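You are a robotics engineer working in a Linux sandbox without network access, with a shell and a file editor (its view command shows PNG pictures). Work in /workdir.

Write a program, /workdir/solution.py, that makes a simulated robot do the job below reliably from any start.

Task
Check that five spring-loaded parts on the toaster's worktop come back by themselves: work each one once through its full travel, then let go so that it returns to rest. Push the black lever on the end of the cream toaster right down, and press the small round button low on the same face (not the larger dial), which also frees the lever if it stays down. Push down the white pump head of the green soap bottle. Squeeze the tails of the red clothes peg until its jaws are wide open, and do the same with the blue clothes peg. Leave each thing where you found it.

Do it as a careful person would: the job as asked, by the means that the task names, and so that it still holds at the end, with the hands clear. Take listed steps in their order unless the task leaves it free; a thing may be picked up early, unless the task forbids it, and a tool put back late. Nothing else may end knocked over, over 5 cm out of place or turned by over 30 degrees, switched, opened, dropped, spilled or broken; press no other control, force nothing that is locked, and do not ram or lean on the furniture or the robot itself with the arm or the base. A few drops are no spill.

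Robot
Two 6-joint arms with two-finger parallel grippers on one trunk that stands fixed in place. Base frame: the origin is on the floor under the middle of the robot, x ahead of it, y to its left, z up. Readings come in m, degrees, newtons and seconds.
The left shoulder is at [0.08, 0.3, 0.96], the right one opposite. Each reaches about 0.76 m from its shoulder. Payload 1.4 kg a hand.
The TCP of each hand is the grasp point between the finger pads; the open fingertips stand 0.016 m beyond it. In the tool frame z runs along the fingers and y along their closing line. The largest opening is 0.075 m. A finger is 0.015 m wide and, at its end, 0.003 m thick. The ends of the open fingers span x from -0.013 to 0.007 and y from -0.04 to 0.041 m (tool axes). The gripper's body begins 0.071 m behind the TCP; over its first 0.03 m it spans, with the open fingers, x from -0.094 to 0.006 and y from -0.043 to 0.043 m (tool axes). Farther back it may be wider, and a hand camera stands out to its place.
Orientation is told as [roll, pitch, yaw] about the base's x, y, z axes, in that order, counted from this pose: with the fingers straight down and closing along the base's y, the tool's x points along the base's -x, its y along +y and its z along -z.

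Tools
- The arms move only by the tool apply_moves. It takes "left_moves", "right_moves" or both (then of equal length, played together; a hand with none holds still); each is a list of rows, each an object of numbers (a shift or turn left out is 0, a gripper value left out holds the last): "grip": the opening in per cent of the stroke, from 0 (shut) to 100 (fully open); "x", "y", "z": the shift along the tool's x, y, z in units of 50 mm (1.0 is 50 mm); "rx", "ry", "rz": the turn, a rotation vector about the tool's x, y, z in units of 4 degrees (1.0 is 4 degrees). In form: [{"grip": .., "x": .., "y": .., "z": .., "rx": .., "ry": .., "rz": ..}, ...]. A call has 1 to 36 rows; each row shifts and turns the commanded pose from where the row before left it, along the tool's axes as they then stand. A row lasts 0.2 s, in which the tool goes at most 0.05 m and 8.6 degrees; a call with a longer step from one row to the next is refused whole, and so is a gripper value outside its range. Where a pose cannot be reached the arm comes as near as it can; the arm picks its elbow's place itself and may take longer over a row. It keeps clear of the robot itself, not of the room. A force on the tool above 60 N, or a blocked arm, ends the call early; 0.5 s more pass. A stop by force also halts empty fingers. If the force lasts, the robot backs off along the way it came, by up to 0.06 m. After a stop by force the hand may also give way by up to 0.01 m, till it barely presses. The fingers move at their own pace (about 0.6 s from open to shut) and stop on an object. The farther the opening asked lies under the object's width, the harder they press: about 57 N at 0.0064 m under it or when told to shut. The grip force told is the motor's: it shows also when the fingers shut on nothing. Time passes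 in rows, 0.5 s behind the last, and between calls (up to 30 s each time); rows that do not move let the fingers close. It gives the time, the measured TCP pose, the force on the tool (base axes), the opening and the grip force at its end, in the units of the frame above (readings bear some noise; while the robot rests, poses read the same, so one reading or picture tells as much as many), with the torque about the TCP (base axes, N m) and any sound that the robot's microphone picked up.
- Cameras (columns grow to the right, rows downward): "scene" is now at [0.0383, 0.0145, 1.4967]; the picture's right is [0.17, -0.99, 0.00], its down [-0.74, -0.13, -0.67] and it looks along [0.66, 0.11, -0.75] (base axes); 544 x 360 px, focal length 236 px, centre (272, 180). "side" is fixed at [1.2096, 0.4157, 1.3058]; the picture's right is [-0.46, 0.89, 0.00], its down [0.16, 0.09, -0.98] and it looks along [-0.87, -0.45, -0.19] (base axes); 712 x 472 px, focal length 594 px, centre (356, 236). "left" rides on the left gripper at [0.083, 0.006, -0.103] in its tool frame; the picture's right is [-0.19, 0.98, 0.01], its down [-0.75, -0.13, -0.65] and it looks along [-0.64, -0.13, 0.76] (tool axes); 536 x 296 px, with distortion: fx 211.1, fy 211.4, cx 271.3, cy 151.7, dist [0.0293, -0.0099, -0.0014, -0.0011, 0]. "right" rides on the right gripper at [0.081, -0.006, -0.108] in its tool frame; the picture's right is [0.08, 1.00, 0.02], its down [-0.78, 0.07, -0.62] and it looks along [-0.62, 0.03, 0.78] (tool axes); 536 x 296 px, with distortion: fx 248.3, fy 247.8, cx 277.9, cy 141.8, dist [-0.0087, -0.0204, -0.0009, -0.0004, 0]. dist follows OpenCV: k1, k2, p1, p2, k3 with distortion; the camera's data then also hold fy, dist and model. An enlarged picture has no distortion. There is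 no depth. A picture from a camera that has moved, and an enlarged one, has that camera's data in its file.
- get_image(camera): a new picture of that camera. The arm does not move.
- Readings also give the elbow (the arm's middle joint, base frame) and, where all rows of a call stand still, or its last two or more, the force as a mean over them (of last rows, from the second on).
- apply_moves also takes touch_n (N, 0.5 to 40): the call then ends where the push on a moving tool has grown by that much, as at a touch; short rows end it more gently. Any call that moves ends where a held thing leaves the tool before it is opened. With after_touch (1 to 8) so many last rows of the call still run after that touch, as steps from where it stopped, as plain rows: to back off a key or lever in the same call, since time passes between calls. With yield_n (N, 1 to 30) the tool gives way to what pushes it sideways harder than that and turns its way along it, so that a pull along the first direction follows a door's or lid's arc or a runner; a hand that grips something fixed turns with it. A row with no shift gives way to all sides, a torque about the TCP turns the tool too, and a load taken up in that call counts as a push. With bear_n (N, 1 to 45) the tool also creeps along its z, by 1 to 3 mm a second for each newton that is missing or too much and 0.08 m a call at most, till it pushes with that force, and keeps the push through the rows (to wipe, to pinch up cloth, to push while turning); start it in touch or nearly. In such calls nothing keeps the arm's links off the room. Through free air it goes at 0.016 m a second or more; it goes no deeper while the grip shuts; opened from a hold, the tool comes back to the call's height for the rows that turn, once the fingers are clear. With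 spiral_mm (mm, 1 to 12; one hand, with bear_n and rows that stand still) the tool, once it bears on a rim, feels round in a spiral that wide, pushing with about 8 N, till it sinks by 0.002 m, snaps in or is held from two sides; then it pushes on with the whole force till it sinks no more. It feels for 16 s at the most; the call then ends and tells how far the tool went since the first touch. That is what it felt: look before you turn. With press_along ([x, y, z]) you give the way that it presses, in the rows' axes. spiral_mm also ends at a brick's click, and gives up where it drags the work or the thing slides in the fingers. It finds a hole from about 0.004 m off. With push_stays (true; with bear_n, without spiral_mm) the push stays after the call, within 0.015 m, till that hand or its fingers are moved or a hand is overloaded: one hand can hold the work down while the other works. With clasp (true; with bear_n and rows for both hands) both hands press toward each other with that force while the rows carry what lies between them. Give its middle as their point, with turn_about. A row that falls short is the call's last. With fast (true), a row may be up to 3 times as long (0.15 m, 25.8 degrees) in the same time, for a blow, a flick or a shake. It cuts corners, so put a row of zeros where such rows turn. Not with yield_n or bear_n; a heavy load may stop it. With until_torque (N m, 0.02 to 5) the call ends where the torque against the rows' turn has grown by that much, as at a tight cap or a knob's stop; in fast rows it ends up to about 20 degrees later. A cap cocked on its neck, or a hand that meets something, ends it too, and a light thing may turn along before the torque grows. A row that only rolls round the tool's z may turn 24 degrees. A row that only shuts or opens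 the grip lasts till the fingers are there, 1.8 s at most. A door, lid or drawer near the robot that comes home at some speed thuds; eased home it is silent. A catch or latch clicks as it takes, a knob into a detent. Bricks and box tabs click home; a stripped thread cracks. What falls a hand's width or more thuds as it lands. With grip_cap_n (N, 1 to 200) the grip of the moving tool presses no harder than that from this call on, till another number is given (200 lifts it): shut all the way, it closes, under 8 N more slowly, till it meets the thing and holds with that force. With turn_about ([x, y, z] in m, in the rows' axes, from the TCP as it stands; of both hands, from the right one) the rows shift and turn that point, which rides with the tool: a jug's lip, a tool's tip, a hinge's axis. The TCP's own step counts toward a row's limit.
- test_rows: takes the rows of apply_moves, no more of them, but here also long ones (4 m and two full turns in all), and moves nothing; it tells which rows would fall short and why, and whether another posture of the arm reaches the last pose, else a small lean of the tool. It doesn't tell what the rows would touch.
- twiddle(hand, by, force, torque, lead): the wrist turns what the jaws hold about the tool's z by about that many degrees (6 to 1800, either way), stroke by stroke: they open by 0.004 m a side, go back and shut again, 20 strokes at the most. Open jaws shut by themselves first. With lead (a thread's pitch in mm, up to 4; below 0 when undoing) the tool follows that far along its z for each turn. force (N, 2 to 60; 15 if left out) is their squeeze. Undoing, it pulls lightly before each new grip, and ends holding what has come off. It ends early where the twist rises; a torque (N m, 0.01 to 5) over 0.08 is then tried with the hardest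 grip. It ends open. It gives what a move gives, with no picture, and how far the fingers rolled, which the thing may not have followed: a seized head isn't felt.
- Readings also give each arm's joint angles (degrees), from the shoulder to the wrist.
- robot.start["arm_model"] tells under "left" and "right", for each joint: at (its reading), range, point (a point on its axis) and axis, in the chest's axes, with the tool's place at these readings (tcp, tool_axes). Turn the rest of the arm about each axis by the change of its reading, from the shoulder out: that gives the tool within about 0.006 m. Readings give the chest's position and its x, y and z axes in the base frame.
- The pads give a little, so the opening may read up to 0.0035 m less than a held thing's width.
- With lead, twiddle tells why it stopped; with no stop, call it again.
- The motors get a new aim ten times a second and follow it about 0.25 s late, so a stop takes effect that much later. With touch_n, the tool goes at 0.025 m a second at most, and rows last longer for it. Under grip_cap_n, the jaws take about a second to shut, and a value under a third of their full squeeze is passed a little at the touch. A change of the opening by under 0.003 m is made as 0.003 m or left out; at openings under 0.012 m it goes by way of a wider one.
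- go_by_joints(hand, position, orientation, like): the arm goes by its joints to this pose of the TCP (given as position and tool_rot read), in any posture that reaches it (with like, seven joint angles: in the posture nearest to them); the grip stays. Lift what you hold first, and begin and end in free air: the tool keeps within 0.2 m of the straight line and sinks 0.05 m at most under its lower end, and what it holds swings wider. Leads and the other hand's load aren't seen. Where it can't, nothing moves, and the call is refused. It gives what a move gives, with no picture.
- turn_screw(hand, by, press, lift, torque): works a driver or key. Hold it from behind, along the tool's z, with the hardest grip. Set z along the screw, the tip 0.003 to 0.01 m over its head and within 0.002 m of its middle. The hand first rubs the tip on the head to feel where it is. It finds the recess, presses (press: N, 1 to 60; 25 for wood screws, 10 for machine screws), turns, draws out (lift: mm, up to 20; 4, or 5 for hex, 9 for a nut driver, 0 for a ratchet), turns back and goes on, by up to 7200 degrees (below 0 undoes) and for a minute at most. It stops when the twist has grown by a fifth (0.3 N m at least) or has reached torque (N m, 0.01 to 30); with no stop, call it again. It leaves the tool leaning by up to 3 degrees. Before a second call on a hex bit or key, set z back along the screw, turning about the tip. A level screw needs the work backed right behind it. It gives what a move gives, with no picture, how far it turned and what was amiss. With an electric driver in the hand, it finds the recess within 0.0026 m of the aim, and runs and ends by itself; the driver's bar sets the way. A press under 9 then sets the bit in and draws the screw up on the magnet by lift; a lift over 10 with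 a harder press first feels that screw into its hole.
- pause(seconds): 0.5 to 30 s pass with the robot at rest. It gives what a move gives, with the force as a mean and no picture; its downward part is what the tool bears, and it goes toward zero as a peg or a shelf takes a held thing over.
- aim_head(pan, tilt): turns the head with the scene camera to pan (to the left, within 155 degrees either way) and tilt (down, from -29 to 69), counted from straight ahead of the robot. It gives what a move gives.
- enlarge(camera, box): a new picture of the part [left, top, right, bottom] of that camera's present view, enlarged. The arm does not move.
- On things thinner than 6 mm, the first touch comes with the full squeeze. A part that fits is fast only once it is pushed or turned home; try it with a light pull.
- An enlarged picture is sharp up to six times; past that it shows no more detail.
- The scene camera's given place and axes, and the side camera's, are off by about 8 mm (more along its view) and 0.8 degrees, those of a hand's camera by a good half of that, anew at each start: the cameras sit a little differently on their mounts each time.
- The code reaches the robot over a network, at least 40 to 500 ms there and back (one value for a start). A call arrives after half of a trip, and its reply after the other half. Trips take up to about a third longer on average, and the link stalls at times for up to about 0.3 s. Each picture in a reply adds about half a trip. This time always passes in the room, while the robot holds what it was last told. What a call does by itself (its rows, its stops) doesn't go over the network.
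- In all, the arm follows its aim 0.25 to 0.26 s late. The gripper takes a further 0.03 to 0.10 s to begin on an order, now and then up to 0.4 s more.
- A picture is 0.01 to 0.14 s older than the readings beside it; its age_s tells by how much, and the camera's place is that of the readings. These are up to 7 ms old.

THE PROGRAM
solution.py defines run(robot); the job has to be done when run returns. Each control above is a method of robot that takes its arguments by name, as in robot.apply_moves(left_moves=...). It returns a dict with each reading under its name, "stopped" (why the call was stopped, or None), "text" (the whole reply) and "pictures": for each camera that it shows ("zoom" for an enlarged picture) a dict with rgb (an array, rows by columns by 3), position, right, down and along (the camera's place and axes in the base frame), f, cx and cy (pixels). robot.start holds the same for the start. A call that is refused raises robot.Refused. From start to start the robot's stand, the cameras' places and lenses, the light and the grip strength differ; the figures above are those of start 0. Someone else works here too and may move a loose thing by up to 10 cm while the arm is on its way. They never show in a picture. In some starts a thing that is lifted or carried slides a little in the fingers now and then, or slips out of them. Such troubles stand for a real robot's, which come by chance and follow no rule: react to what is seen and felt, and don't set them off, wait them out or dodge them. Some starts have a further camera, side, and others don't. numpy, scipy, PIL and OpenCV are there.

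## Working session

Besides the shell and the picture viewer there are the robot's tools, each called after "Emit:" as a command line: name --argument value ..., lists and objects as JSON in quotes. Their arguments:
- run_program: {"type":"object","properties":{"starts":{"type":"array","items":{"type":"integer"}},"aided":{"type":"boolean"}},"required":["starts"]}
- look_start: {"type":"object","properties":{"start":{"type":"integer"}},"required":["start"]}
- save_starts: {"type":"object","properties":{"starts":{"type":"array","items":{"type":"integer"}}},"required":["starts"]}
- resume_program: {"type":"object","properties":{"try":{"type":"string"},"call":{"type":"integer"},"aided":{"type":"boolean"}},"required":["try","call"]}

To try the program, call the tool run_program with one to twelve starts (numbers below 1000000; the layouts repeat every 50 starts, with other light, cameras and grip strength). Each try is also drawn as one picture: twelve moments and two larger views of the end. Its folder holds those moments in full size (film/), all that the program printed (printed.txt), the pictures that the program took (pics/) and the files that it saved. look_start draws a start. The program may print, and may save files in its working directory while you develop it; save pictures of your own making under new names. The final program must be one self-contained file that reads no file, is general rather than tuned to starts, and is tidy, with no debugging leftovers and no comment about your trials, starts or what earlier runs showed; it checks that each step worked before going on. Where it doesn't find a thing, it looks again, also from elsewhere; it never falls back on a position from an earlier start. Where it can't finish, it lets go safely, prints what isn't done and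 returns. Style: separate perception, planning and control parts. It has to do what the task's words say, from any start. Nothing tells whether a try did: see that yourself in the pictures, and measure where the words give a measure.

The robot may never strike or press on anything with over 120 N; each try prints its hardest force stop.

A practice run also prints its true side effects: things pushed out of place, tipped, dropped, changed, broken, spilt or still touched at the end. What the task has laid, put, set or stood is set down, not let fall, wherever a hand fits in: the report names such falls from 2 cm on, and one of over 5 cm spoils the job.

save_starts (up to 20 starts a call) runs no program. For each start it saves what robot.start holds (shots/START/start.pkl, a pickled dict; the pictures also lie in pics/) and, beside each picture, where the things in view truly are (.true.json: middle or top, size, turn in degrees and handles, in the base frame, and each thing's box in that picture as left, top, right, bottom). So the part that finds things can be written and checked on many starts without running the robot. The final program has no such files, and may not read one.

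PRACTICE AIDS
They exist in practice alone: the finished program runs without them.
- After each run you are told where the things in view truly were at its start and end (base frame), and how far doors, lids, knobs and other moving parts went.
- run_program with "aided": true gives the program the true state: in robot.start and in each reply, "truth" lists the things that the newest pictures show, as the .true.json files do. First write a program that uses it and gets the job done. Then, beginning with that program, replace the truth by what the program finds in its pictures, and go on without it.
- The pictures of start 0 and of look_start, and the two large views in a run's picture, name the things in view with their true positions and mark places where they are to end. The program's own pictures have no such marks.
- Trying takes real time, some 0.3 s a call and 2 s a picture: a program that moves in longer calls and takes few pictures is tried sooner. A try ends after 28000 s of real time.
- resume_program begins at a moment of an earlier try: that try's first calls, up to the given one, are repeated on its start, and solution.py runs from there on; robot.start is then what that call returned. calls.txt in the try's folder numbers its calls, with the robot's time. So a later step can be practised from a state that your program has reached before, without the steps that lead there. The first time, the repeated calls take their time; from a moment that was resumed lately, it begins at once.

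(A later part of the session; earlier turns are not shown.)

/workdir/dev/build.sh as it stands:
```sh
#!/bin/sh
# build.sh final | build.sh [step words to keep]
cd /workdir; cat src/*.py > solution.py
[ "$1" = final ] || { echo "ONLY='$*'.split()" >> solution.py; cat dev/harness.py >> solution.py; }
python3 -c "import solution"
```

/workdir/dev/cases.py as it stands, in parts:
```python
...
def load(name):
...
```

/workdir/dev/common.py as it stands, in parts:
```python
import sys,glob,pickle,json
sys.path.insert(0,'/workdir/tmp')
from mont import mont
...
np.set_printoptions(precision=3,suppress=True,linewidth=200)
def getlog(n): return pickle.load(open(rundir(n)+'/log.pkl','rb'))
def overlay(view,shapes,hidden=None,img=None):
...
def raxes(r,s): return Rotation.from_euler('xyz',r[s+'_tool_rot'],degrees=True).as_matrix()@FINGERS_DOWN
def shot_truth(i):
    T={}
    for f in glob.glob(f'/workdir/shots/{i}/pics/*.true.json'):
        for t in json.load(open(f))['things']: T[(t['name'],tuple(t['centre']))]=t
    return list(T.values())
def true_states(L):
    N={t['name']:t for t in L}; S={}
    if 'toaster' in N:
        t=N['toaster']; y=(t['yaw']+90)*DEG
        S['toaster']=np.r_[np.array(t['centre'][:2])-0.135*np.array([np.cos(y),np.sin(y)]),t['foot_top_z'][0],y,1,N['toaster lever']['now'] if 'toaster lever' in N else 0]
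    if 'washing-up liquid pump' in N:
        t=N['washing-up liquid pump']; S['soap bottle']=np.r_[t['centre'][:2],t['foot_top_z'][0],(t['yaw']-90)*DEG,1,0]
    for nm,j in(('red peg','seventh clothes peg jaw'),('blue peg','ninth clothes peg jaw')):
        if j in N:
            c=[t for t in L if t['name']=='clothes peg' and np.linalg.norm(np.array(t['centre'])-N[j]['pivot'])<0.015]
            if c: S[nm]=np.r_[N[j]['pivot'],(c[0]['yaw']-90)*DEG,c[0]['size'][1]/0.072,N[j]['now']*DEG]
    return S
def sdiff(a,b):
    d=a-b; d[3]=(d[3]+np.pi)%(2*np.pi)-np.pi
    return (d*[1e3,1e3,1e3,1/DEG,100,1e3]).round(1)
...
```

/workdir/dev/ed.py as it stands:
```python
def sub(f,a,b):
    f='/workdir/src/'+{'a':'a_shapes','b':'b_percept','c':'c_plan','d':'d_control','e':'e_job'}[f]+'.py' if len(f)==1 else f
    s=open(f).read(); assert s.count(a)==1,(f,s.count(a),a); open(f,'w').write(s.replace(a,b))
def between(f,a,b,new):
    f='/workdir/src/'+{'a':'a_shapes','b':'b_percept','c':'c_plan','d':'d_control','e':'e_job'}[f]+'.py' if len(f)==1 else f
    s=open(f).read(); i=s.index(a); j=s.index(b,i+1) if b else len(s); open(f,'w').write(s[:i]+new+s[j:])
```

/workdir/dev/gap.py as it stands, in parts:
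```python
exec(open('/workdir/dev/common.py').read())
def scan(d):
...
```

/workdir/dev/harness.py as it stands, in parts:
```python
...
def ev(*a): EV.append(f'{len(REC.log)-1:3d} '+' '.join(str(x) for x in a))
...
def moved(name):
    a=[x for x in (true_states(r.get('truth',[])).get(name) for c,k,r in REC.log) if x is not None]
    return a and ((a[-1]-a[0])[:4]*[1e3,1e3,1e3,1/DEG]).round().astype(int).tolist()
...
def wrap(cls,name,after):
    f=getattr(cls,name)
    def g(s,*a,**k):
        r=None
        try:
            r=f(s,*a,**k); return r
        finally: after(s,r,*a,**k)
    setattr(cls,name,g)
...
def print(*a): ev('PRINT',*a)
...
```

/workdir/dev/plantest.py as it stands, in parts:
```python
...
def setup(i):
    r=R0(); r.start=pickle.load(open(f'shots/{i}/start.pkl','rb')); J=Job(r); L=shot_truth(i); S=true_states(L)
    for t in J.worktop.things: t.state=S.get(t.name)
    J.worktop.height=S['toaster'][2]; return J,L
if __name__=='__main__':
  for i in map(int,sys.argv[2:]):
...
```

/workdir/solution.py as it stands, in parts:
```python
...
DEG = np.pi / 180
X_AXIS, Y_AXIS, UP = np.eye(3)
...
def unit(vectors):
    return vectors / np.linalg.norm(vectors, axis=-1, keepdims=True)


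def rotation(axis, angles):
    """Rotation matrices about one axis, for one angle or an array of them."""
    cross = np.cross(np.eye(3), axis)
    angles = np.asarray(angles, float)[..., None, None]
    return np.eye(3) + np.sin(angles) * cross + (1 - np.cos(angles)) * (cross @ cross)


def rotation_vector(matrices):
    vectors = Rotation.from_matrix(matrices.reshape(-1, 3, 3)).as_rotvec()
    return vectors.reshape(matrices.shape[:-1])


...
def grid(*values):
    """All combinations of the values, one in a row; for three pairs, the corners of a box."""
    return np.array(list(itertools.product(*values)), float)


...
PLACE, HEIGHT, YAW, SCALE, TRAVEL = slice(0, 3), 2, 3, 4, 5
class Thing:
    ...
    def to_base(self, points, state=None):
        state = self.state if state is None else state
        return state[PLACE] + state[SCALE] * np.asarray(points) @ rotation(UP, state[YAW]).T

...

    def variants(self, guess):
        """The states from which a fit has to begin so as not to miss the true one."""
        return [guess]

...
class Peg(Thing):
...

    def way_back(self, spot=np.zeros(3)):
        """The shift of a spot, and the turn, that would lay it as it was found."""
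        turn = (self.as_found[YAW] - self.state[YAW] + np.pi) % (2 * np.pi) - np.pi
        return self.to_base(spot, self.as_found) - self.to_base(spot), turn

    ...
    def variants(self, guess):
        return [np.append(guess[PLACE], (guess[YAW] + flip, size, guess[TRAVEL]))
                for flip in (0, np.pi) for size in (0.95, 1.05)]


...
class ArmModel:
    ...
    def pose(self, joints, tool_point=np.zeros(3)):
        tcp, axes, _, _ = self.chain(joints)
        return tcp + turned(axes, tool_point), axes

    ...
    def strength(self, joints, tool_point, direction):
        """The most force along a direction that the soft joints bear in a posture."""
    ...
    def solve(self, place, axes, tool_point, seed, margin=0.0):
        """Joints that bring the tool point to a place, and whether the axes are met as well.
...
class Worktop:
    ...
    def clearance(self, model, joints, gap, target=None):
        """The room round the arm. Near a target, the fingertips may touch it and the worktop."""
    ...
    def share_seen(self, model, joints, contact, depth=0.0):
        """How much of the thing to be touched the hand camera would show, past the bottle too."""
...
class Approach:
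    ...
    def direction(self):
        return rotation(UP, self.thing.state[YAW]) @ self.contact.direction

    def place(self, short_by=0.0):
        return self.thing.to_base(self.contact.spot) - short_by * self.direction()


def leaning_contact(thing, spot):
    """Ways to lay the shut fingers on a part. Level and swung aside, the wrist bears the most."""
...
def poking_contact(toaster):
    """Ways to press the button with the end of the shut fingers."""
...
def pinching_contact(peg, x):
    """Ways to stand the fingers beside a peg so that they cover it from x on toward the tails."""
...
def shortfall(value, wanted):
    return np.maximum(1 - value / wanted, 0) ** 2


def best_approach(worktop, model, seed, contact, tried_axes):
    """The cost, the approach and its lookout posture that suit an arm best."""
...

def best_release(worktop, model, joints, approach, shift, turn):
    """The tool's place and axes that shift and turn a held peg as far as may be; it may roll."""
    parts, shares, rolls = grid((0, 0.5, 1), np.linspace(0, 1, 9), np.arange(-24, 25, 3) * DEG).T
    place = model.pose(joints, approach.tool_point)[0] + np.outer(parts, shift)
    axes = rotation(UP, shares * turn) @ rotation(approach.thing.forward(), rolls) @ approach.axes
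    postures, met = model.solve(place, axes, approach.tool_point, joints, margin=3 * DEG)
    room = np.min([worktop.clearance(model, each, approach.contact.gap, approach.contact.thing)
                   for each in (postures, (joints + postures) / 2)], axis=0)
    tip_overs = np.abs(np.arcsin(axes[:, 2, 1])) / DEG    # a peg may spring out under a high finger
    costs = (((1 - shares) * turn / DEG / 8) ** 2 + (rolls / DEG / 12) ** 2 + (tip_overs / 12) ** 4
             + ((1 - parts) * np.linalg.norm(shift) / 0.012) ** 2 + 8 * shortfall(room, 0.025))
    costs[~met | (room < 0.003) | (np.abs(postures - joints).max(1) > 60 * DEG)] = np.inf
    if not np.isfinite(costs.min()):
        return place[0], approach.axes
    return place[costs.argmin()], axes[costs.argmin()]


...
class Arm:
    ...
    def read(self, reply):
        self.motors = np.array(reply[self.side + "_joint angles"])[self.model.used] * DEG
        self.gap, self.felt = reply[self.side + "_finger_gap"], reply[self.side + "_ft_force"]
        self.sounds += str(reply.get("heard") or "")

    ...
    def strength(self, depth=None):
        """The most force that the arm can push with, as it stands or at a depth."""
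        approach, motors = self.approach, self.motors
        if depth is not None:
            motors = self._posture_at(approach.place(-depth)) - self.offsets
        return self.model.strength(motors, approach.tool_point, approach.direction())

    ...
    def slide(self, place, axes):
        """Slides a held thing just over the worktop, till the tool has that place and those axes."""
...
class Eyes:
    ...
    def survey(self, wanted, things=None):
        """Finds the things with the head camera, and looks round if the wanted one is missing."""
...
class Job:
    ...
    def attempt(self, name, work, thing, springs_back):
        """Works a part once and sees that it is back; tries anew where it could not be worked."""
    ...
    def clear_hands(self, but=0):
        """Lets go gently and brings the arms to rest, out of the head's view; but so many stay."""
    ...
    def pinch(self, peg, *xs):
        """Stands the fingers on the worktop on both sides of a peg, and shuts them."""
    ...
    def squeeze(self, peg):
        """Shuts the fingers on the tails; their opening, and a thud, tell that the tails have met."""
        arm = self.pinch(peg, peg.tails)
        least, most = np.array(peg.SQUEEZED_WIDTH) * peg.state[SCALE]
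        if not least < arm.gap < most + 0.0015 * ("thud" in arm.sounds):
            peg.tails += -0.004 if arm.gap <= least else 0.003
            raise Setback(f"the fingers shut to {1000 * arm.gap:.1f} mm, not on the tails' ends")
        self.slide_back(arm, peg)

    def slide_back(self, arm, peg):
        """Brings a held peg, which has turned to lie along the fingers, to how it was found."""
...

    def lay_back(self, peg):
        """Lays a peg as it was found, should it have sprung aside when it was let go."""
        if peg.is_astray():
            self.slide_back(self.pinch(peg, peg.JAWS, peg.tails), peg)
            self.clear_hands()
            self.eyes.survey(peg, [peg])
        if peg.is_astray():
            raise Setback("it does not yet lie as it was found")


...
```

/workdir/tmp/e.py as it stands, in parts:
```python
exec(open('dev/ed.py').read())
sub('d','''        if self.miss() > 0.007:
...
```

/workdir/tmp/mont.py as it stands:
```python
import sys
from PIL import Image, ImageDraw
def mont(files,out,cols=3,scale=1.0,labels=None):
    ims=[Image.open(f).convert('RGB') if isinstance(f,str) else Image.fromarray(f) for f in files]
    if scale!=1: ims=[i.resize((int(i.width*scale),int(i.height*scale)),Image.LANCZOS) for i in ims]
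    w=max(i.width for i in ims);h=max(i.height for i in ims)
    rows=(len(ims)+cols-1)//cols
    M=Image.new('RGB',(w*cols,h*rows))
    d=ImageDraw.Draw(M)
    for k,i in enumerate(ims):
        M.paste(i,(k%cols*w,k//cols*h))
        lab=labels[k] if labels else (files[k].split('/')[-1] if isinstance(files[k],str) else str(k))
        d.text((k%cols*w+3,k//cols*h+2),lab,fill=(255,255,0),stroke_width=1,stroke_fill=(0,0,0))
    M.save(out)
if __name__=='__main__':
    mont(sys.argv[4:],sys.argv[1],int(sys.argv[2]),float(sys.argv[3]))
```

```bash
cd /workdir && cat > dev/plancmp.py <<'E'
import sys,glob,pickle,json,time,numpy as np,importlib
sys.path.insert(0,'/workdir')
src=open('/workdir/dev/common.py').read(); DEG=np.pi/180
exec(src[src.index('def shot_truth'):src.index('def sdiff')])
import solution as N, solution_final_v10 as O
class R0: pass
def plans(S,start,T):
    r=R0(); r.start=start; J=S.Job(r); W=J.worktop
    for t in W.things: t.state=T.get(t.name).copy() if t.name in T else None
    W.height=T['toaster'][2]; out={}
    for k in 'lbpru':
        W.toaster.state[5]=0.076*(k=='b')
        if k in 'ru':
            p=W.pegs[k=='u']
            if p.state is None: continue
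            c=S.pinching_contact(p) if S is O else S.pinching_contact(p,p.tails)
        else: c={'l':lambda:S.leaning_contact(W.toaster,W.toaster.LEVER_TOP),'b':lambda:S.poking_contact(W.toaster),'p':lambda:S.leaning_contact(W.bottle,W.bottle.HEAD_TOP)}[k]()
        t0=time.process_time()
        cost,ap,q,a=min([(*S.best_approach(W,a.model,a.rest,c,[]),a) for a in J.arms],key=lambda p:p[0])
        if ap is None or not np.isfinite(cost): out[k]=None; continue
        qe,_=a.model.solve(ap.place(-c.stroke-0.0168*(k=='p')),ap.axes,ap.tool_point,q)
        out[k]=(a.side[0],round(cost,1),ap.axes,int(a.model.strength(qe,ap.tool_point,ap.direction())),round(time.process_time()-t0,1),None if S is O else round(float(W.share_seen(a.model,qe[None],c,c.stroke)[0]),2))
    return out
def one(i):
    start=pickle.load(open(f'shots/{i}/start.pkl','rb')); T=true_states(shot_truth(i)); a,b=plans(O,start,T),plans(N,start,T); s=''
    for k in a:
        if a[k] is None or b[k] is None: s+=f' {k}:NONE{a[k] is None}{b[k] is None}'; continue
        d=np.linalg.norm(N.rotation_vector(a[k][2]@b[k][2].T))/DEG
        if d>9 or a[k][0]!=b[k][0] or (k in 'lp' and a[k][3]!=b[k][3]) or b[k][5]<0.4: s+=f' {k}:{a[k][0]}{a[k][1]}/S{a[k][3]}->{b[k][0]}{b[k][1]}/S{b[k][3]} d{d:.0f} v{b[k][5]}'
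    return f'{i} t{sum(x[4] for x in a.values() if x):.0f}/{sum(x[4] for x in b.values() if x):.0f}'+s
if __name__=='__main__':
    from multiprocessing import Pool
    for r in Pool(8).map(one,map(int,sys.argv[1:])): print(r)
E
nproc; OMP_NUM_THREADS=1 OPENBLAS_NUM_THREADS=1 python3 dev/plancmp.py $(seq 0 36)
```

```text
2
0 t6/7
1 t6/7
2 t6/8
3 t6/8
4 t6/8
5 t6/7
6 t6/8
7 t6/8
8 t4/5
9 t6/8
10 t6/7
11 t6/8
12 t6/8
13 t6/8 l:r4.6/S47->r5.1/S48 d4 v0.91
14 t6/8
15 t6/8
16 t7/8
17 t6/8 p:l9.0/S46->l9.1/S48 d4 v0.59
18 t6/7
19 t6/8
20 t6/8 l:r3.2/S48->r4.4/S47 d0 v0.91
21 t6/8
22 t6/7
23 t6/8
24 t6/8 l:r6.3/S45->r6.7/S44 d0 v0.9
25 t6/8
26 t6/7
27 t6/8 l:r5.1/S47->r5.5/S46 d0 v0.91
28 t6/8
29 t6/8 p:l5.8/S48->l6.2/S47 d0 v0.76
30 t6/8 p:l6.7/S47->l7.4/S48 d4 v0.78
31 t6/8
32 t6/7
33 t6/7
34 t6/7
35 t6/7 p:l5.3/S48->l6.5/S47 d0 v0.81
36 t6/8
```

```bash
cd /workdir && cat > dev/x8.py <<'E'

def _co(s):
    s.clear_hands(); s.eyes.survey(s.worktop.pegs[0]); out=[]
    for peg,d in zip(s.worktop.pegs,([0.01,0.004,0,67*DEG,0,0],[0.03,0.0,0,-100*DEG,0,0])):
        home=peg.state.copy()
        for goal in (home+d,home):
            peg.as_found=goal
            ok=s.attempt(peg.name,s.lay_back,peg,False)
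            sh,tu=peg.way_back(); ev('LAID',peg.name,ok,s.setbacks,(sh*1e3).round(),round(tu/DEG),moved(peg.name))
    return out
Job.carry_out=_co
wrap(Job,'pinch',lambda s,r,p,*x:ev('PINCH',r and r.approach.contact.spot[0]))
E
sh dev/build.sh; cat dev/x8.py >> solution.py
```

```text
(no output)
```

Emit:
run_program --starts '[89,13,11]' --aided true

```text
start 89: the program ran to its end; ended at 415 s after 201 calls; force stops 0; side effects: none; picture: runs/073_start89/film.png
truly, at the start (base frame, m): toaster lever middle [0.647, -0.146, 1.041], slid to -0.0 (shut 0.0, open 0.076); washing-up liquid pump head middle [0.511, 0.194, 1.079], slid to -0.0 (shut 0.0, open 0.016); seventh clothes peg jaw middle [0.478, 0.132, 0.92], turned to -0.0 degrees (shut 0.0, open 16.0); ninth clothes peg jaw middle [0.448, -0.003, 0.92], turned to -0.0 degrees (shut 0.0, open 16.0); washing-up liquid pump middle [0.522, 0.208, 0.982], turned -39.0 degrees; clothes peg middle [0.478, 0.141, 0.92], turned 98.0 degrees; toaster browning dial middle [0.543, -0.1, 0.953], turned to 100.0 degrees (shut 0.0, open 250.0); clothes peg middle [0.457, -0.003, 0.92], turned 10.0 degrees; toaster middle [0.671, -0.166, 1.01], turned -130.0 degrees; saucepan middle [0.706, 0.403, 0.964], turned -142.0 degrees; saucepan lid middle [0.771, 0.454, 1.03], turned -142.0 degrees; baking cupboard right door middle [0.393, 0.091, 0.514], turned to 0.0 degrees (shut 0.0, open 100.0)
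truly, at the end (base frame, m): toaster lever middle [0.647, -0.146, 1.041], slid to -0.0 (shut 0.0, open 0.076); toaster cancel button middle [0.584, -0.056, 0.953], slid to -0.0 (shut 0.0, open 0.002); washing-up liquid pump head middle [0.514, 0.197, 1.079], slid to -0.0 (shut 0.0, open 0.016); seventh clothes peg jaw middle [0.481, 0.132, 0.92], turned to -0.0 degrees (shut 0.0, open 16.0); ninth clothes peg jaw middle [0.446, -0.005, 0.92], turned to -0.0 degrees (shut 0.0, open 16.0); washing-up liquid pump middle [0.525, 0.212, 0.982], turned -36.0 degrees; clothes peg middle [0.481, 0.14, 0.92], turned 96.0 degrees; toaster browning dial middle [0.543, -0.1, 0.953], turned to 100.0 degrees (shut 0.0, open 250.0); toaster middle [0.671, -0.166, 1.01], turned -130.0 degrees; clothes peg middle [0.455, -0.005, 0.92], turned 4.0 degrees; hood isolator switch middle [0.719, -0.388, 1.211], turned to 0.0 degrees (shut 0.0, open 50.0); fridge isolator switch middle [0.745, -0.357, 1.211], turned to 0.0 degrees (shut 0.0, open 50.0); saucepan middle [0.706, 0.403, 0.964], turned -142.0 degrees; oven isolator switch middle [0.77, -0.326, 1.211], turned to 0.0 degrees (shut 0.0, open 50.0); saucepan lid middle [0.771, 0.454, 1.03], turned -142.0 degrees
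truly, parts that move: toaster lever slides from 0 (shut) to 76 (open) mm: -0 at the start, -0 to -0 on the way, -0 at the end; washing-up liquid pump head slides from 0 (shut) to 16 (open) mm: -0 at the start, -0 to -0 on the way, -0 at the end; seventh clothes peg jaw turns from 0 (shut) to 16 (open) degrees: -0 at the start, -0 to -0 on the way, -0 at the end; ninth clothes peg jaw turns from 0 (shut) to 16 (open) degrees: -0 at the start, -0 to 16 on the way, -0 at the end; toaster browning dial turns from 0 (shut) to 250 (open) degrees: 100 at the start, 100 to 100 on the way, 100 at the end; baking cupboard right door turns from 0 (shut) to 100 (open) degrees: 0 at the start, 0 to 0 on the way, 0 at the end; toaster cancel button slides from 0 (shut) to 2 (open) mm: -0 at the start, -0 to -0 on the way, -0 at the end; kettle switch turns from 0 (shut) to 14 (open) degrees: 0 at the start, 0 to 0 on the way, 0 at the end

start 13: the program ran to its end; ended at 519 s after 281 calls; force stops 0; side effects: clothes peg was pushed out of place; picture: runs/073_start13/film.png
truly, at the start (base frame, m): toaster lever middle [0.639, -0.238, 1.036], slid to -0.0 (shut 0.0, open 0.076); toaster cancel button middle [0.588, -0.14, 0.948], slid to -0.0 (shut 0.0, open 0.002); washing-up liquid pump head middle [0.579, 0.068, 1.074], slid to -0.0 (shut 0.0, open 0.016); seventh clothes peg jaw middle [0.587, -0.01, 0.915], turned to -0.0 degrees (shut 0.0, open 16.0); ninth clothes peg jaw middle [0.412, -0.142, 0.915], turned to -0.0 degrees (shut 0.0, open 16.0); clothes peg middle [0.412, -0.133, 0.915], turned 91.0 degrees; toaster browning dial middle [0.542, -0.179, 0.948], turned to 100.0 degrees (shut 0.0, open 250.0); washing-up liquid pump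 middle [0.584, 0.085, 0.978], turned -18.0 degrees; clothes peg middle [0.596, -0.01, 0.915], turned 7.0 degrees; toaster middle [0.66, -0.26, 1.005], turned -137.0 degrees; saucepan middle [0.759, 0.18, 0.959], turned -115.0 degrees; saucepan lid middle [0.795, 0.255, 1.025], turned -115.0 degrees
truly, at the end (base frame, m): toaster lever middle [0.639, -0.238, 1.036], slid to -0.0 (shut 0.0, open 0.076); toaster cancel button middle [0.588, -0.14, 0.948], slid to -0.0 (shut 0.0, open 0.002); washing-up liquid pump head middle [0.579, 0.068, 1.074], slid to -0.0 (shut 0.0, open 0.016); seventh clothes peg jaw middle [0.675, 0.044, 0.915], turned to -0.0 degrees (shut 0.0, open 16.0); ninth clothes peg jaw middle [0.411, -0.142, 0.915], turned to -0.0 degrees (shut 0.0, open 16.0); clothes peg middle [0.411, -0.133, 0.915], turned 92.0 degrees; toaster browning dial middle [0.542, -0.179, 0.948], turned to 99.9 degrees (shut 0.0, open 250.0); toaster middle [0.66, -0.26, 1.005], turned -137.0 degrees; washing-up liquid pump middle [0.584, 0.085, 0.978], turned -18.0 degrees; hood isolator switch middle [0.681, -0.486, 1.206], turned to 0.0 degrees (shut 0.0, open 50.0); fridge isolator switch middle [0.71, -0.458, 1.206], turned to 0.0 degrees (shut 0.0, open 50.0); oven isolator switch middle [0.739, -0.431, 1.206], turned to 0.0 degrees (shut 0.0, open 50.0); dishwasher isolator switch middle [0.768, -0.403, 1.206], turned to 0.0 degrees (shut 0.0, open 50.0)
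truly, parts that move: toaster lever slides from 0 (shut) to 76 (open) mm: -0 at the start, -0 to -0 on the way, -0 at the end; toaster cancel button slides from 0 (shut) to 2 (open) mm: -0 at the start, -0 to -0 on the way, -0 at the end; washing-up liquid pump head slides from 0 (shut) to 16 (open) mm: -0 at the start, -0 to -0 on the way, -0 at the end; seventh clothes peg jaw turns from 0 (shut) to 16 (open) degrees: -0 at the start, -0 to 16 on the way, -0 at the end; ninth clothes peg jaw turns from 0 (shut) to 16 (open) degrees: -0 at the start, -0 to -0 on the way, -0 at the end; toaster browning dial turns from 0 (shut) to 250 (open) degrees: 100 at the start, 99.8 to 100 on the way, 99.9 at the end; hood isolator switch turns from 0 (shut) to 50 (open) degrees: 0 at the start, 0 to 0 on the way, 0 at the end; fridge isolator switch turns from 0 (shut) to 50 (open) degrees: 0 at the start, 0 to 0 on the way, 0 at the end

start 11: the program ran to its end; ended at 350 s after 195 calls; force stops 0; side effects: none; picture: runs/073_start11/film.png
truly, at the start (base frame, m): toaster lever middle [0.642, -0.172, 1.028], slid to -0.0 (shut 0.0, open 0.076); washing-up liquid pump head middle [0.498, 0.128, 1.066], slid to -0.0 (shut 0.0, open 0.016); seventh clothes peg jaw middle [0.468, 0.071, 0.907], turned to -0.0 degrees (shut 0.0, open 16.0); ninth clothes peg jaw middle [0.432, 0.017, 0.907], turned to -0.0 degrees (shut 0.0, open 16.0); washing-up liquid pump middle [0.502, 0.146, 0.97], turned -13.0 degrees; clothes peg middle [0.468, 0.079, 0.907], turned 98.0 degrees; toaster browning dial middle [0.539, -0.124, 0.94], turned to 100.0 degrees (shut 0.0, open 250.0); clothes peg middle [0.439, 0.022, 0.907], turned 42.0 degrees; toaster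 middle [0.665, -0.192, 0.997], turned -130.0 degrees; saucepan middle [0.715, 0.348, 0.951], turned -131.0 degrees; saucepan lid middle [0.77, 0.411, 1.017], turned -131.0 degrees; baking cupboard right door middle [0.391, 0.069, 0.501], turned to 0.0 degrees (shut 0.0, open 100.0)
truly, at the end (base frame, m): toaster lever middle [0.642, -0.172, 1.028], slid to -0.0 (shut 0.0, open 0.076); toaster cancel button middle [0.581, -0.081, 0.94], slid to -0.0 (shut 0.0, open 0.002); washing-up liquid pump head middle [0.496, 0.149, 1.066], slid to -0.0 (shut 0.0, open 0.016); seventh clothes peg jaw middle [0.51, 0.077, 0.907], turned to -0.0 degrees (shut 0.0, open 16.0); ninth clothes peg jaw middle [0.436, 0.017, 0.907], turned to -0.0 degrees (shut 0.0, open 16.0); washing-up liquid pump middle [0.499, 0.166, 0.97], turned -12.0 degrees; toaster browning dial middle [0.539, -0.124, 0.94], turned to 100.0 degrees (shut 0.0, open 250.0); clothes peg middle [0.506, 0.085, 0.907], turned 125.0 degrees; toaster middle [0.665, -0.192, 0.997], turned -130.0 degrees; clothes peg middle [0.443, 0.021, 0.907], turned 40.0 degrees; hood isolator switch middle [0.711, -0.414, 1.198], turned to 0.0 degrees (shut 0.0, open 50.0); fridge isolator switch middle [0.737, -0.384, 1.198], turned to 0.0 degrees (shut 0.0, open 50.0); oven isolator switch middle [0.762, -0.353, 1.198], turned to 0.0 degrees (shut 0.0, open 50.0); saucepan middle [0.715, 0.348, 0.951], turned -131.0 degrees; saucepan lid middle [0.77, 0.411, 1.017], turned -131.0 degrees
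truly, parts that move: toaster lever slides from 0 (shut) to 76 (open) mm: -0 at the start, -0 to -0 on the way, -0 at the end; washing-up liquid pump head slides from 0 (shut) to 16 (open) mm: -0 at the start, -0 to -0 on the way, -0 at the end; seventh clothes peg jaw turns from 0 (shut) to 16 (open) degrees: -0 at the start, -0 to -0 on the way, -0 at the end; ninth clothes peg jaw turns from 0 (shut) to 16 (open) degrees: -0 at the start, -0 to 16 on the way, -0 at the end; toaster browning dial turns from 0 (shut) to 250 (open) degrees: 100 at the start, 100 to 100 on the way, 100 at the end; baking cupboard right door turns from 0 (shut) to 100 (open) degrees: 0 at the start, 0 to 0 on the way, 0 at the end; toaster cancel button slides from 0 (shut) to 2 (open) mm: -0 at the start, -0 to -0 on the way, -0 at the end; kettle switch turns from 0 (shut) to 14 (open) degrees: 0 at the start, 0 to 0 on the way, 0 at the end
```

```bash
cd /workdir && for s in 89 13 11; do echo == $s; grep -E "LAID|PINCH|PRINT|slide|Error|Trace|STOP [^t]" runs/073_start$s/events.txt | sed -e 's/\[-0.0, -0.0, -0.0, //; s/, / /g' | cut -c1-120; done
```

```text
== 89
 38 PINCH -0.026
 40 grip slide rel [22.8 -20.3 -0.4] tipover -7 askew -52 -0.0 -0.0] [13 11 1 52]
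 47 LAID red peg True 0 [-3. -8.  0.] 13 [13 11 0 53]
 68 PINCH -0.026
 70 grip slide rel [-5.4 30.6 -1.1] tipover 2 askew 54 -0.0 -0.0] [3 -1 3 0]
 77 LAID red peg True 0 [-3.  1.  0.] 1 [3 -1 0 -2]
 96 PINCH -0.026
 98 grip slide rel [34.9 51.3 7.8] tipover 13 askew 48 -0.0 -0.0] [45 -21 1 -51]
105 PRINT blue peg: it does not yet lie as it was found
128 PINCH 0.0275
130 grip slide rel [-13.7 -39.1 -4.0] tipover 0 askew -45 -0.0 16.0] [37 -7 3 -107]
137 LAID blue peg True 1 [-7.  6. -0.] -3 [35 -6 0 -97]
161 PINCH 0.0275
163 grip slide rel [9.4 20.1 -2.4] tipover 0 askew 48 -0.0 16.0] [17 -4 2 -56]
170 PRINT blue peg: it does not yet lie as it was found
192 PINCH 0.0275
194 grip slide rel [-0.6 -0.4 -2.8] tipover -9 askew 41 -0.0 16.0] [-3 0 3 -14]
201 LAID blue peg True 1 [ 2.  2. -0.] 6 [-2 -1 0 -6]
201 PRINT All five parts came back.
== 13
 40 PINCH -0.026
 41 grip slide rel [4.8 -9.0 2.2] tipover -5 askew -26 -0.0 -0.0] [-23 -1 4 -23]
 48 PRINT red peg: it does not yet lie as it was found
 68 PINCH 0.0275
 69 grip slide rel [-45.8 54.3 4.0] tipover -19 askew -11 16.0 -0.0] [51 28 5 -46]
 76 PRINT red peg: it does not yet lie as it was found
 95 PINCH 0.0275
 96 grip slide rel [3.2 -13.1 1.5] tipover -14 askew -10 16.0 -0.0] [61 24 2 -51]
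103 PRINT red peg: it does not yet lie as it was found
123 PINCH 0.0275
124 grip slide rel [6.5 -6.7 -7.4] tipover -13 askew 4 -0.0 -0.0] [88 50 0 -51]
131 PRINT red peg: it does not yet lie as it was found
136 PINCH None
136 PRINT red peg: no hand gets at the red peg
136 LAID red peg False 5 [-78. -46.  -0.] 118 [88 50 0 -51]
141 PINCH None
141 PRINT red peg: no hand gets at the red peg
146 PINCH None
146 PRINT red peg: no hand gets at the red peg
151 PINCH None
151 PRINT red peg: no hand gets at the red peg
156 PINCH None
156 PRINT red peg: no hand gets at the red peg
161 PINCH None
161 PRINT red peg: no hand gets at the red peg
161 LAID red peg False 5 [-89. -50.  -0.] 51 [88 50 0 -51]
181 PINCH -0.026
183 grip slide rel [62.5 25.7 0.5] tipover 9 askew 61 -0.0 -0.0] [48 2 2 -62]
190 PRINT blue peg: it does not yet lie as it was found
212 PINCH -0.026
213 grip slide rel [1.5 -5.0 4.5] tipover -2 askew 30 -0.0 -0.0] [34 -5 2 -88]
220 LAID blue peg True 1 [-3.  6. -0.] -11 [34 -6 0 -89]
242 PINCH -0.026
244 grip slide rel [17.1 -55.5 -6.2] tipover -6 askew 33 -0.0 -0.0] [-7 -24 2 -59]
251 PRINT blue peg: it does not yet lie as it was found
272 PINCH -0.026
274 grip slide rel [-4.2 -5.5 1.0] tipover 0 askew -59 -0.0 -0.0] [-1 0 3 1]
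281 LAID blue peg True 1 [1. 0. 0.] -2 [0 0 0 1]
281 PRINT All five parts came back.
== 11
 35 PINCH -0.026
 37 grip slide rel [23.0 -18.4 -0.9] tipover 0 askew -67 -0.0 -0.0] [8 21 2 66]
 44 LAID red peg True 0 [  2. -18.  -0.] 1 [8 21 0 65]
 69 PINCH -0.026
 71 grip slide rel [-9.3 27.6 -7.1] tipover 4 askew 57 -0.0 -0.0] [1 -1 3 8]
 78 LAID red peg True 0 [-2.  4. -0.] -10 [2 -4 0 10]
 97 PINCH 0.0275
 98 grip slide rel [-9.8 -6.5 0.1] tipover 4 askew 24 -0.0 16.0] [-1 9 3 -33]
105 PRINT blue peg: it does not yet lie as it was found
128 PINCH 0.0275
130 grip slide rel [-3.1 1.9 -7.5] tipover -4 askew -57 -0.0 16.0] [35 8 3 -90]
137 LAID blue peg True 1 [-2. -9.  0.] -17 [32 10 0 -83]
159 PINCH 0.0275
161 grip slide rel [7.0 6.1 -4.1] tipover -3 askew 52 -0.0 16.0] [9 7 2 -40]
168 PRINT blue peg: it does not yet lie as it was found
187 PINCH -0.026
188 grip slide rel [10.1 -19.7 1.5] tipover 0 askew -31 -0.0 -0.0] [4 0 0 -2]
195 LAID blue peg True 1 [-4.  0. -0.] 2 [4 0 0 -2]
195 PRINT All five parts came back.
```

```bash
cd /workdir && python3 - <<'E'
exec(open('dev/ed.py').read())
between('c','def best_release(','    postures, met = model.solve(place, axes, approach.tool_point, joints, margin=3','''def best_release(worktop, model, joints, approach):
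    """The tool's place and axes that bring a held peg nearest to how it was found; it may roll."""
    peg, spot, forward = approach.contact.thing, approach.contact.spot, approach.thing.forward()
    along_fingers = np.cross(approach.axes[:, 1], UP)
    turned_by_grip = np.arcsin(np.cross(forward, unit(along_fingers * (along_fingers @ forward)))[2])
    turn = peg.turn_back() - turned_by_grip
    parts, shares, rolls = grid((0, 0.5, 1), np.linspace(0, 1, 9), np.arange(-24, 25, 3) * DEG).T
    spots = peg.to_base(rotation(UP, (shares - 1) * turn) @ spot, peg.as_found)
    shifts = (spots - peg.to_base(spot)) * (1, 1, 0)
    place = model.pose(joints, approach.tool_point)[0] + parts[:, None] * shifts
    axes = rotation(UP, shares * turn) @ rotation(forward, rolls) @ approach.axes
''')
sub('c',"worktop.clearance(model, each, approach.contact.gap, approach.contact.thing)","worktop.clearance(model, each, approach.contact.gap, peg)")
sub('c',"""             + ((1 - parts) * np.linalg.norm(shift) / 0.012) ** 2 + 8 * shortfall(room, 0.025))""","""             + ((1 - parts) * np.linalg.norm(shifts, axis=1) / 0.012) ** 2
             + 8 * shortfall(room, 0.025))""")
between('a','    def way_back(','    def variants(self, guess):\n        return [np.append','''    def turn_back(self):
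        return (self.as_found[YAW] - self.state[YAW] + np.pi) % (2 * np.pi) - np.pi

    def is_astray(self):
        return self.as_found is not None and (
            abs(self.turn_back()) > 24 * DEG or np.hypot(*(self.state - self.as_found)[:2]) > 0.04)

''')
between('e','        self.slide_back(arm, peg)\n','    def lay_back(','''        arm.slide(*best_release(self.worktop, arm.model, arm.joints, arm.approach))

''')
sub('e',"""            self.slide_back(self.pinch(peg, peg.JAWS, peg.tails), peg)
""","""            arm = self.pinch(peg, peg.JAWS, peg.tails)
            arm.slide(*best_release(self.worktop, arm.model, arm.joints, arm.approach))
""")
sub('dev/x8.py',"sh,tu=peg.way_back();","sh,tu=(peg.as_found-peg.state)[:2],peg.turn_back();")
sub('dev/x8.py',"([0.01,0.004,0,67*DEG,0,0],[0.03,0.0,0,-100*DEG,0,0])","([-0.01,0.0,0,50*DEG,0,0],[0.0,-0.03,0,-80*DEG,0,0])")
E
sh dev/build.sh; cat dev/x8.py >> solution.py
```

```text
(no output)
```

Emit:
run_program --starts '[13,77]' --aided true

```text
start 13: the program ran to its end; ended at 397 s after 223 calls; force stops 0; side effects: none; picture: runs/074_start13/film.png
truly, at the start (base frame, m): toaster lever middle [0.639, -0.238, 1.036], slid to -0.0 (shut 0.0, open 0.076); toaster cancel button middle [0.588, -0.14, 0.948], slid to -0.0 (shut 0.0, open 0.002); washing-up liquid pump head middle [0.579, 0.068, 1.074], slid to -0.0 (shut 0.0, open 0.016); seventh clothes peg jaw middle [0.587, -0.01, 0.915], turned to -0.0 degrees (shut 0.0, open 16.0); ninth clothes peg jaw middle [0.412, -0.142, 0.915], turned to -0.0 degrees (shut 0.0, open 16.0); clothes peg middle [0.412, -0.133, 0.915], turned 91.0 degrees; toaster browning dial middle [0.542, -0.179, 0.948], turned to 100.0 degrees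 (shut 0.0, open 250.0); washing-up liquid pump middle [0.584, 0.085, 0.978], turned -18.0 degrees; clothes peg middle [0.596, -0.01, 0.915], turned 7.0 degrees; toaster middle [0.66, -0.26, 1.005], turned -137.0 degrees; saucepan middle [0.759, 0.18, 0.959], turned -115.0 degrees; saucepan lid middle [0.795, 0.255, 1.025], turned -115.0 degrees
truly, at the end (base frame, m): toaster lever middle [0.639, -0.238, 1.036], slid to -0.0 (shut 0.0, open 0.076); toaster cancel button middle [0.588, -0.14, 0.948], slid to -0.0 (shut 0.0, open 0.002); washing-up liquid pump head middle [0.579, 0.068, 1.074], slid to -0.0 (shut 0.0, open 0.016); seventh clothes peg jaw middle [0.586, -0.01, 0.915], turned to -0.0 degrees (shut 0.0, open 16.0); ninth clothes peg jaw middle [0.406, -0.144, 0.915], turned to -0.0 degrees (shut 0.0, open 16.0); clothes peg middle [0.407, -0.135, 0.915], turned 93.0 degrees; toaster browning dial middle [0.542, -0.179, 0.948], turned to 100.0 degrees (shut 0.0, open 250.0); toaster middle [0.66, -0.26, 1.005], turned -137.0 degrees; washing-up liquid pump middle [0.584, 0.085, 0.978], turned -18.0 degrees; hood isolator switch middle [0.681, -0.486, 1.206], turned to 0.0 degrees (shut 0.0, open 50.0); fridge isolator switch middle [0.71, -0.458, 1.206], turned to 0.0 degrees (shut 0.0, open 50.0); oven isolator switch middle [0.739, -0.431, 1.206], turned to 0.0 degrees (shut 0.0, open 50.0); dishwasher isolator switch middle [0.768, -0.403, 1.206], turned to 0.0 degrees (shut 0.0, open 50.0); clothes peg middle [0.594, -0.013, 0.915], turned -16.0 degrees
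truly, parts that move: toaster lever slides from 0 (shut) to 76 (open) mm: -0 at the start, -0 to -0 on the way, -0 at the end; toaster cancel button slides from 0 (shut) to 2 (open) mm: -0 at the start, -0 to -0 on the way, -0 at the end; washing-up liquid pump head slides from 0 (shut) to 16 (open) mm: -0 at the start, -0 to -0 on the way, -0 at the end; seventh clothes peg jaw turns from 0 (shut) to 16 (open) degrees: -0 at the start, -0 to 16 on the way, -0 at the end; ninth clothes peg jaw turns from 0 (shut) to 16 (open) degrees: -0 at the start, -0 to -0 on the way, -0 at the end; toaster browning dial turns from 0 (shut) to 250 (open) degrees: 100 at the start, 100 to 100 on the way, 100 at the end; hood isolator switch turns from 0 (shut) to 50 (open) degrees: 0 at the start, 0 to 0 on the way, 0 at the end; fridge isolator switch turns from 0 (shut) to 50 (open) degrees: 0 at the start, 0 to 0 on the way, 0 at the end

start 77: the program ran to its end; ended at 381 s after 191 calls; force stops 0; side effects: none; picture: runs/074_start77/film.png
truly, at the start (base frame, m): toaster lever middle [0.649, -0.265, 1.04], slid to -0.0 (shut 0.0, open 0.076); toaster cancel button middle [0.599, -0.168, 0.951], slid to -0.0 (shut 0.0, open 0.002); washing-up liquid pump head middle [0.543, 0.09, 1.077], slid to -0.0 (shut 0.0, open 0.016); seventh clothes peg jaw middle [0.573, -0.03, 0.918], turned to -0.0 degrees (shut 0.0, open 16.0); ninth clothes peg jaw middle [0.489, -0.082, 0.918], turned to -0.0 degrees (shut 0.0, open 16.0); toaster browning dial middle [0.553, -0.206, 0.951], turned to 100.0 degrees (shut 0.0, open 250.0); washing-up liquid pump middle [0.56, 0.096, 0.981], turned -68.0 degrees; clothes peg middle [0.493, -0.074, 0.918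], turned 71.0 degrees; clothes peg middle [0.577, -0.021, 0.918], turned 72.0 degrees; toaster middle [0.67, -0.288, 1.008], turned -137.0 degrees; saucepan middle [0.8, 0.169, 0.962], turned -93.0 degrees; saucepan lid middle [0.805, 0.252, 1.029], turned -93.0 degrees
truly, at the end (base frame, m): toaster lever middle [0.649, -0.265, 1.04], slid to -0.0 (shut 0.0, open 0.076); toaster cancel button middle [0.599, -0.168, 0.951], slid to -0.0 (shut 0.0, open 0.002); washing-up liquid pump head middle [0.543, 0.09, 1.077], slid to -0.0 (shut 0.0, open 0.016); seventh clothes peg jaw middle [0.578, -0.026, 0.918], turned to -0.0 degrees (shut 0.0, open 16.0); ninth clothes peg jaw middle [0.483, -0.083, 0.918], turned to -0.0 degrees (shut 0.0, open 16.0); toaster browning dial middle [0.553, -0.206, 0.951], turned to 100.0 degrees (shut 0.0, open 250.0); washing-up liquid pump middle [0.56, 0.096, 0.981], turned -68.0 degrees; toaster middle [0.67, -0.288, 1.008], turned -137.0 degrees; clothes peg middle [0.488, -0.075, 0.919], turned 62.0 degrees; clothes peg middle [0.582, -0.018, 0.919], turned 72.0 degrees
truly, parts that move: toaster lever slides from 0 (shut) to 76 (open) mm: -0 at the start, -0 to -0 on the way, -0 at the end; toaster cancel button slides from 0 (shut) to 2 (open) mm: -0 at the start, -0 to -0 on the way, -0 at the end; washing-up liquid pump head slides from 0 (shut) to 16 (open) mm: -0 at the start, -0 to -0 on the way, -0 at the end; seventh clothes peg jaw turns from 0 (shut) to 16 (open) degrees: -0 at the start, -0 to -0 on the way, -0 at the end; ninth clothes peg jaw turns from 0 (shut) to 16 (open) degrees: -0 at the start, -0 to -0 on the way, -0 at the end; toaster browning dial turns from 0 (shut) to 250 (open) degrees: 100 at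 the start, 100 to 100 on the way, 100 at the end; fridge isolator switch turns from 0 (shut) to 50 (open) degrees: 0 at the start, 0 to 0 on the way, 0 at the end; oven isolator switch turns from 0 (shut) to 50 (open) degrees: 0 at the start, 0 to 0 on the way, 0 at the end
```

```bash
cd /workdir && for s in 13 77; do echo == $s; grep -E "LAID|PINCH|PRINT|slide|Error|Trace|STOP [^t]" runs/074_start$s/events.txt | sed -e 's/\[-0.0, -0.0, -0.0, //; s/, / /g' | cut -c1-120; done
```

```text
== 13
 35 PINCH -0.026
 36 grip slide rel [-1.9 -3.5 4.1] tipover -5 askew -26 -0.0 -0.0] [-17 1 5 -27]
 43 PRINT red peg: it does not yet lie as it was found
 65 PINCH 0.0275
 66 grip slide rel [-1.8 -5.1 1.2] tipover -25 askew -1 16.0 -0.0] [-22 6 5 -36]
 73 PRINT red peg: it does not yet lie as it was found
 97 PINCH 0.0275
 98 grip slide rel [-1.1 -5.3 -3.0] tipover -8 askew -16 16.0 -0.0] [-9 4 1 -43]
105 PRINT red peg: it does not yet lie as it was found
126 PINCH 0.0275
127 grip slide rel [0.1 -0.6 0.5] tipover -9 askew 1 16.0 -0.0] [-8 4 2 -43]
134 PRINT red peg: it does not yet lie as it was found
152 PINCH 0.0275
153 grip slide rel [7.4 -4.4 -0.2] tipover -25 askew 4 16.0 -0.0] [-13 4 6 -38]
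160 PRINT red peg: it does not yet lie as it was found
160 LAID red peg False 5 [-9.  2.] 74 [-1 -2 0 -23]
165 LAID red peg True 0 [1. 2.] 24 [-1 -2 0 -23]
185 PINCH -0.026
187 grip slide rel [11.7 -8.1 2.7] tipover 3 askew 60 -0.0 -0.0] [0 -30 4 -60]
194 LAID blue peg True 0 [3. 1.] -22 [-2 -31 0 -58]
214 PINCH -0.026
216 grip slide rel [-14.1 -8.7 0.5] tipover 0 askew -58 -0.0 -0.0] [-5 -1 1 2]
223 LAID blue peg True 0 [5. 2.] -3 [-5 -2 0 2]
223 PRINT All five parts came back.
== 77
 36 PINCH -0.026
 38 grip slide rel [-1.7 -17.5 -2.1] tipover -7 askew -43 -0.0 -0.0] [-8 9 3 41]
 45 LAID red peg True 0 [ -1. -10.] 10 [-9 10 0 40]
 65 PINCH None
 65 PRINT red peg: the fingers do not line up with the red peg
 96 PINCH -0.026
 98 grip slide rel [13.3 5.9 5.0] tipover 7 askew 40 -0.0 -0.0] [5 4 2 1]
105 LAID red peg True 1 [-5. -4.] -1 [5 3 0 0]
125 PINCH -0.026
127 grip slide rel [22.5 -5.8 8.5] tipover 4 askew 50 -0.0 -0.0] [7 -28 4 -50]
134 PRINT blue peg: it does not yet lie as it was found
154 PINCH -0.026
155 grip slide rel [1.1 -4.4 0.6] tipover 5 askew 16 -0.0 -0.0] [-3 -32 1 -63]
162 LAID blue peg True 1 [-1.  2.] -13 [1 -32 0 -67]
182 PINCH -0.026
184 grip slide rel [-19.4 -27.3 -3.0] tipover 8 askew -58 -0.0 -0.0] [-5 0 2 -9]
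191 LAID blue peg True 0 [6. 1.] 9 [-6 0 0 -9]
191 PRINT All five parts came back.
```

```bash
cd /workdir && sh dev/build.sh final && cp -r src src_v11 && cat > dev/layouts.py <<'E'
import glob,pickle,json,re,numpy as np
DEG=np.pi/180
src=open('/workdir/dev/common.py').read()
exec(src[src.index('def shot_truth'):src.index('def sdiff')])
T={i:true_states(shot_truth(i)) for i in range(37)}
for d in glob.glob('runs/07[2-9]_*')+glob.glob('runs/051_*')+glob.glob('runs/071_*'):
    try: L=pickle.load(open(d+'/log.pkl','rb'))
    except Exception: continue
    S={}
    for c,k,r in L[:14][::-1]: S.update(true_states(r.get('truth',[])))
    T.setdefault(int(d.split('start')[1]),S)
pickle.dump(T,open('tmp/layouts.pkl','wb'))
def loc(S,k):
    t=S['toaster']; c,s=np.cos(t[3]),np.sin(t[3]); d=S[k][:2]-t[:2]
    return [c*d[0]+s*d[1],-s*d[0]+c*d[1],(S[k][3]-t[3])/DEG]
np.set_printoptions(precision=3,suppress=True,linewidth=160)
for k in('soap bottle','red peg','blue peg'):
    A=np.array([loc(S,k) for S in T.values() if k in S]); print(k,len(A),A.min(0),A.max(0))
A=np.array([S['toaster'][:4] for S in T.values()]); print(A.min(0),A.max(0))
for a,b in((24,74),(30,80),(34,84),(0,87),(2,89)): print(a,b,*[np.r_[T[i]['toaster'][:4],loc(T[i],'red peg')] for i in(a,b)])
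E
python3 dev/layouts.py
```

```text
soap bottle 55 [  -0.231    0.149 -148.   ] [ -0.125   0.262 -38.   ]
red peg 54 [ -0.225   0.04  -60.   ] [-0.096  0.133 53.   ]
blue peg 55 [ -0.214  -0.118 -60.   ] [-0.093  0.02  59.   ]
[ 0.523 -0.224  0.9   -0.908] [ 0.647 -0.031  0.92  -0.663]
24 74 [  0.596  -0.224   0.907  -0.873  -0.148   0.075 -52.   ] [  0.596  -0.224   0.907  -0.873  -0.148   0.075 -52.   ]
30 80 [  0.571  -0.073   0.904  -0.698  -0.135   0.107 -18.   ] [  0.571  -0.073   0.904  -0.698  -0.135   0.107 -18.   ]
34 84 [  0.581  -0.122   0.902  -0.75   -0.1     0.098 -13.   ] [  0.581  -0.122   0.902  -0.75   -0.1     0.098 -13.   ]
0 87 [  0.642  -0.169   0.91   -0.838  -0.163   0.041 -22.   ] [ 0.583 -0.117  0.903 -0.716 -0.194  0.065 20.   ]
2 89 [  0.547  -0.157   0.904  -0.873  -0.189   0.067 -23.   ] [ 0.568 -0.079  0.915 -0.698 -0.208  0.107 48.   ]
```

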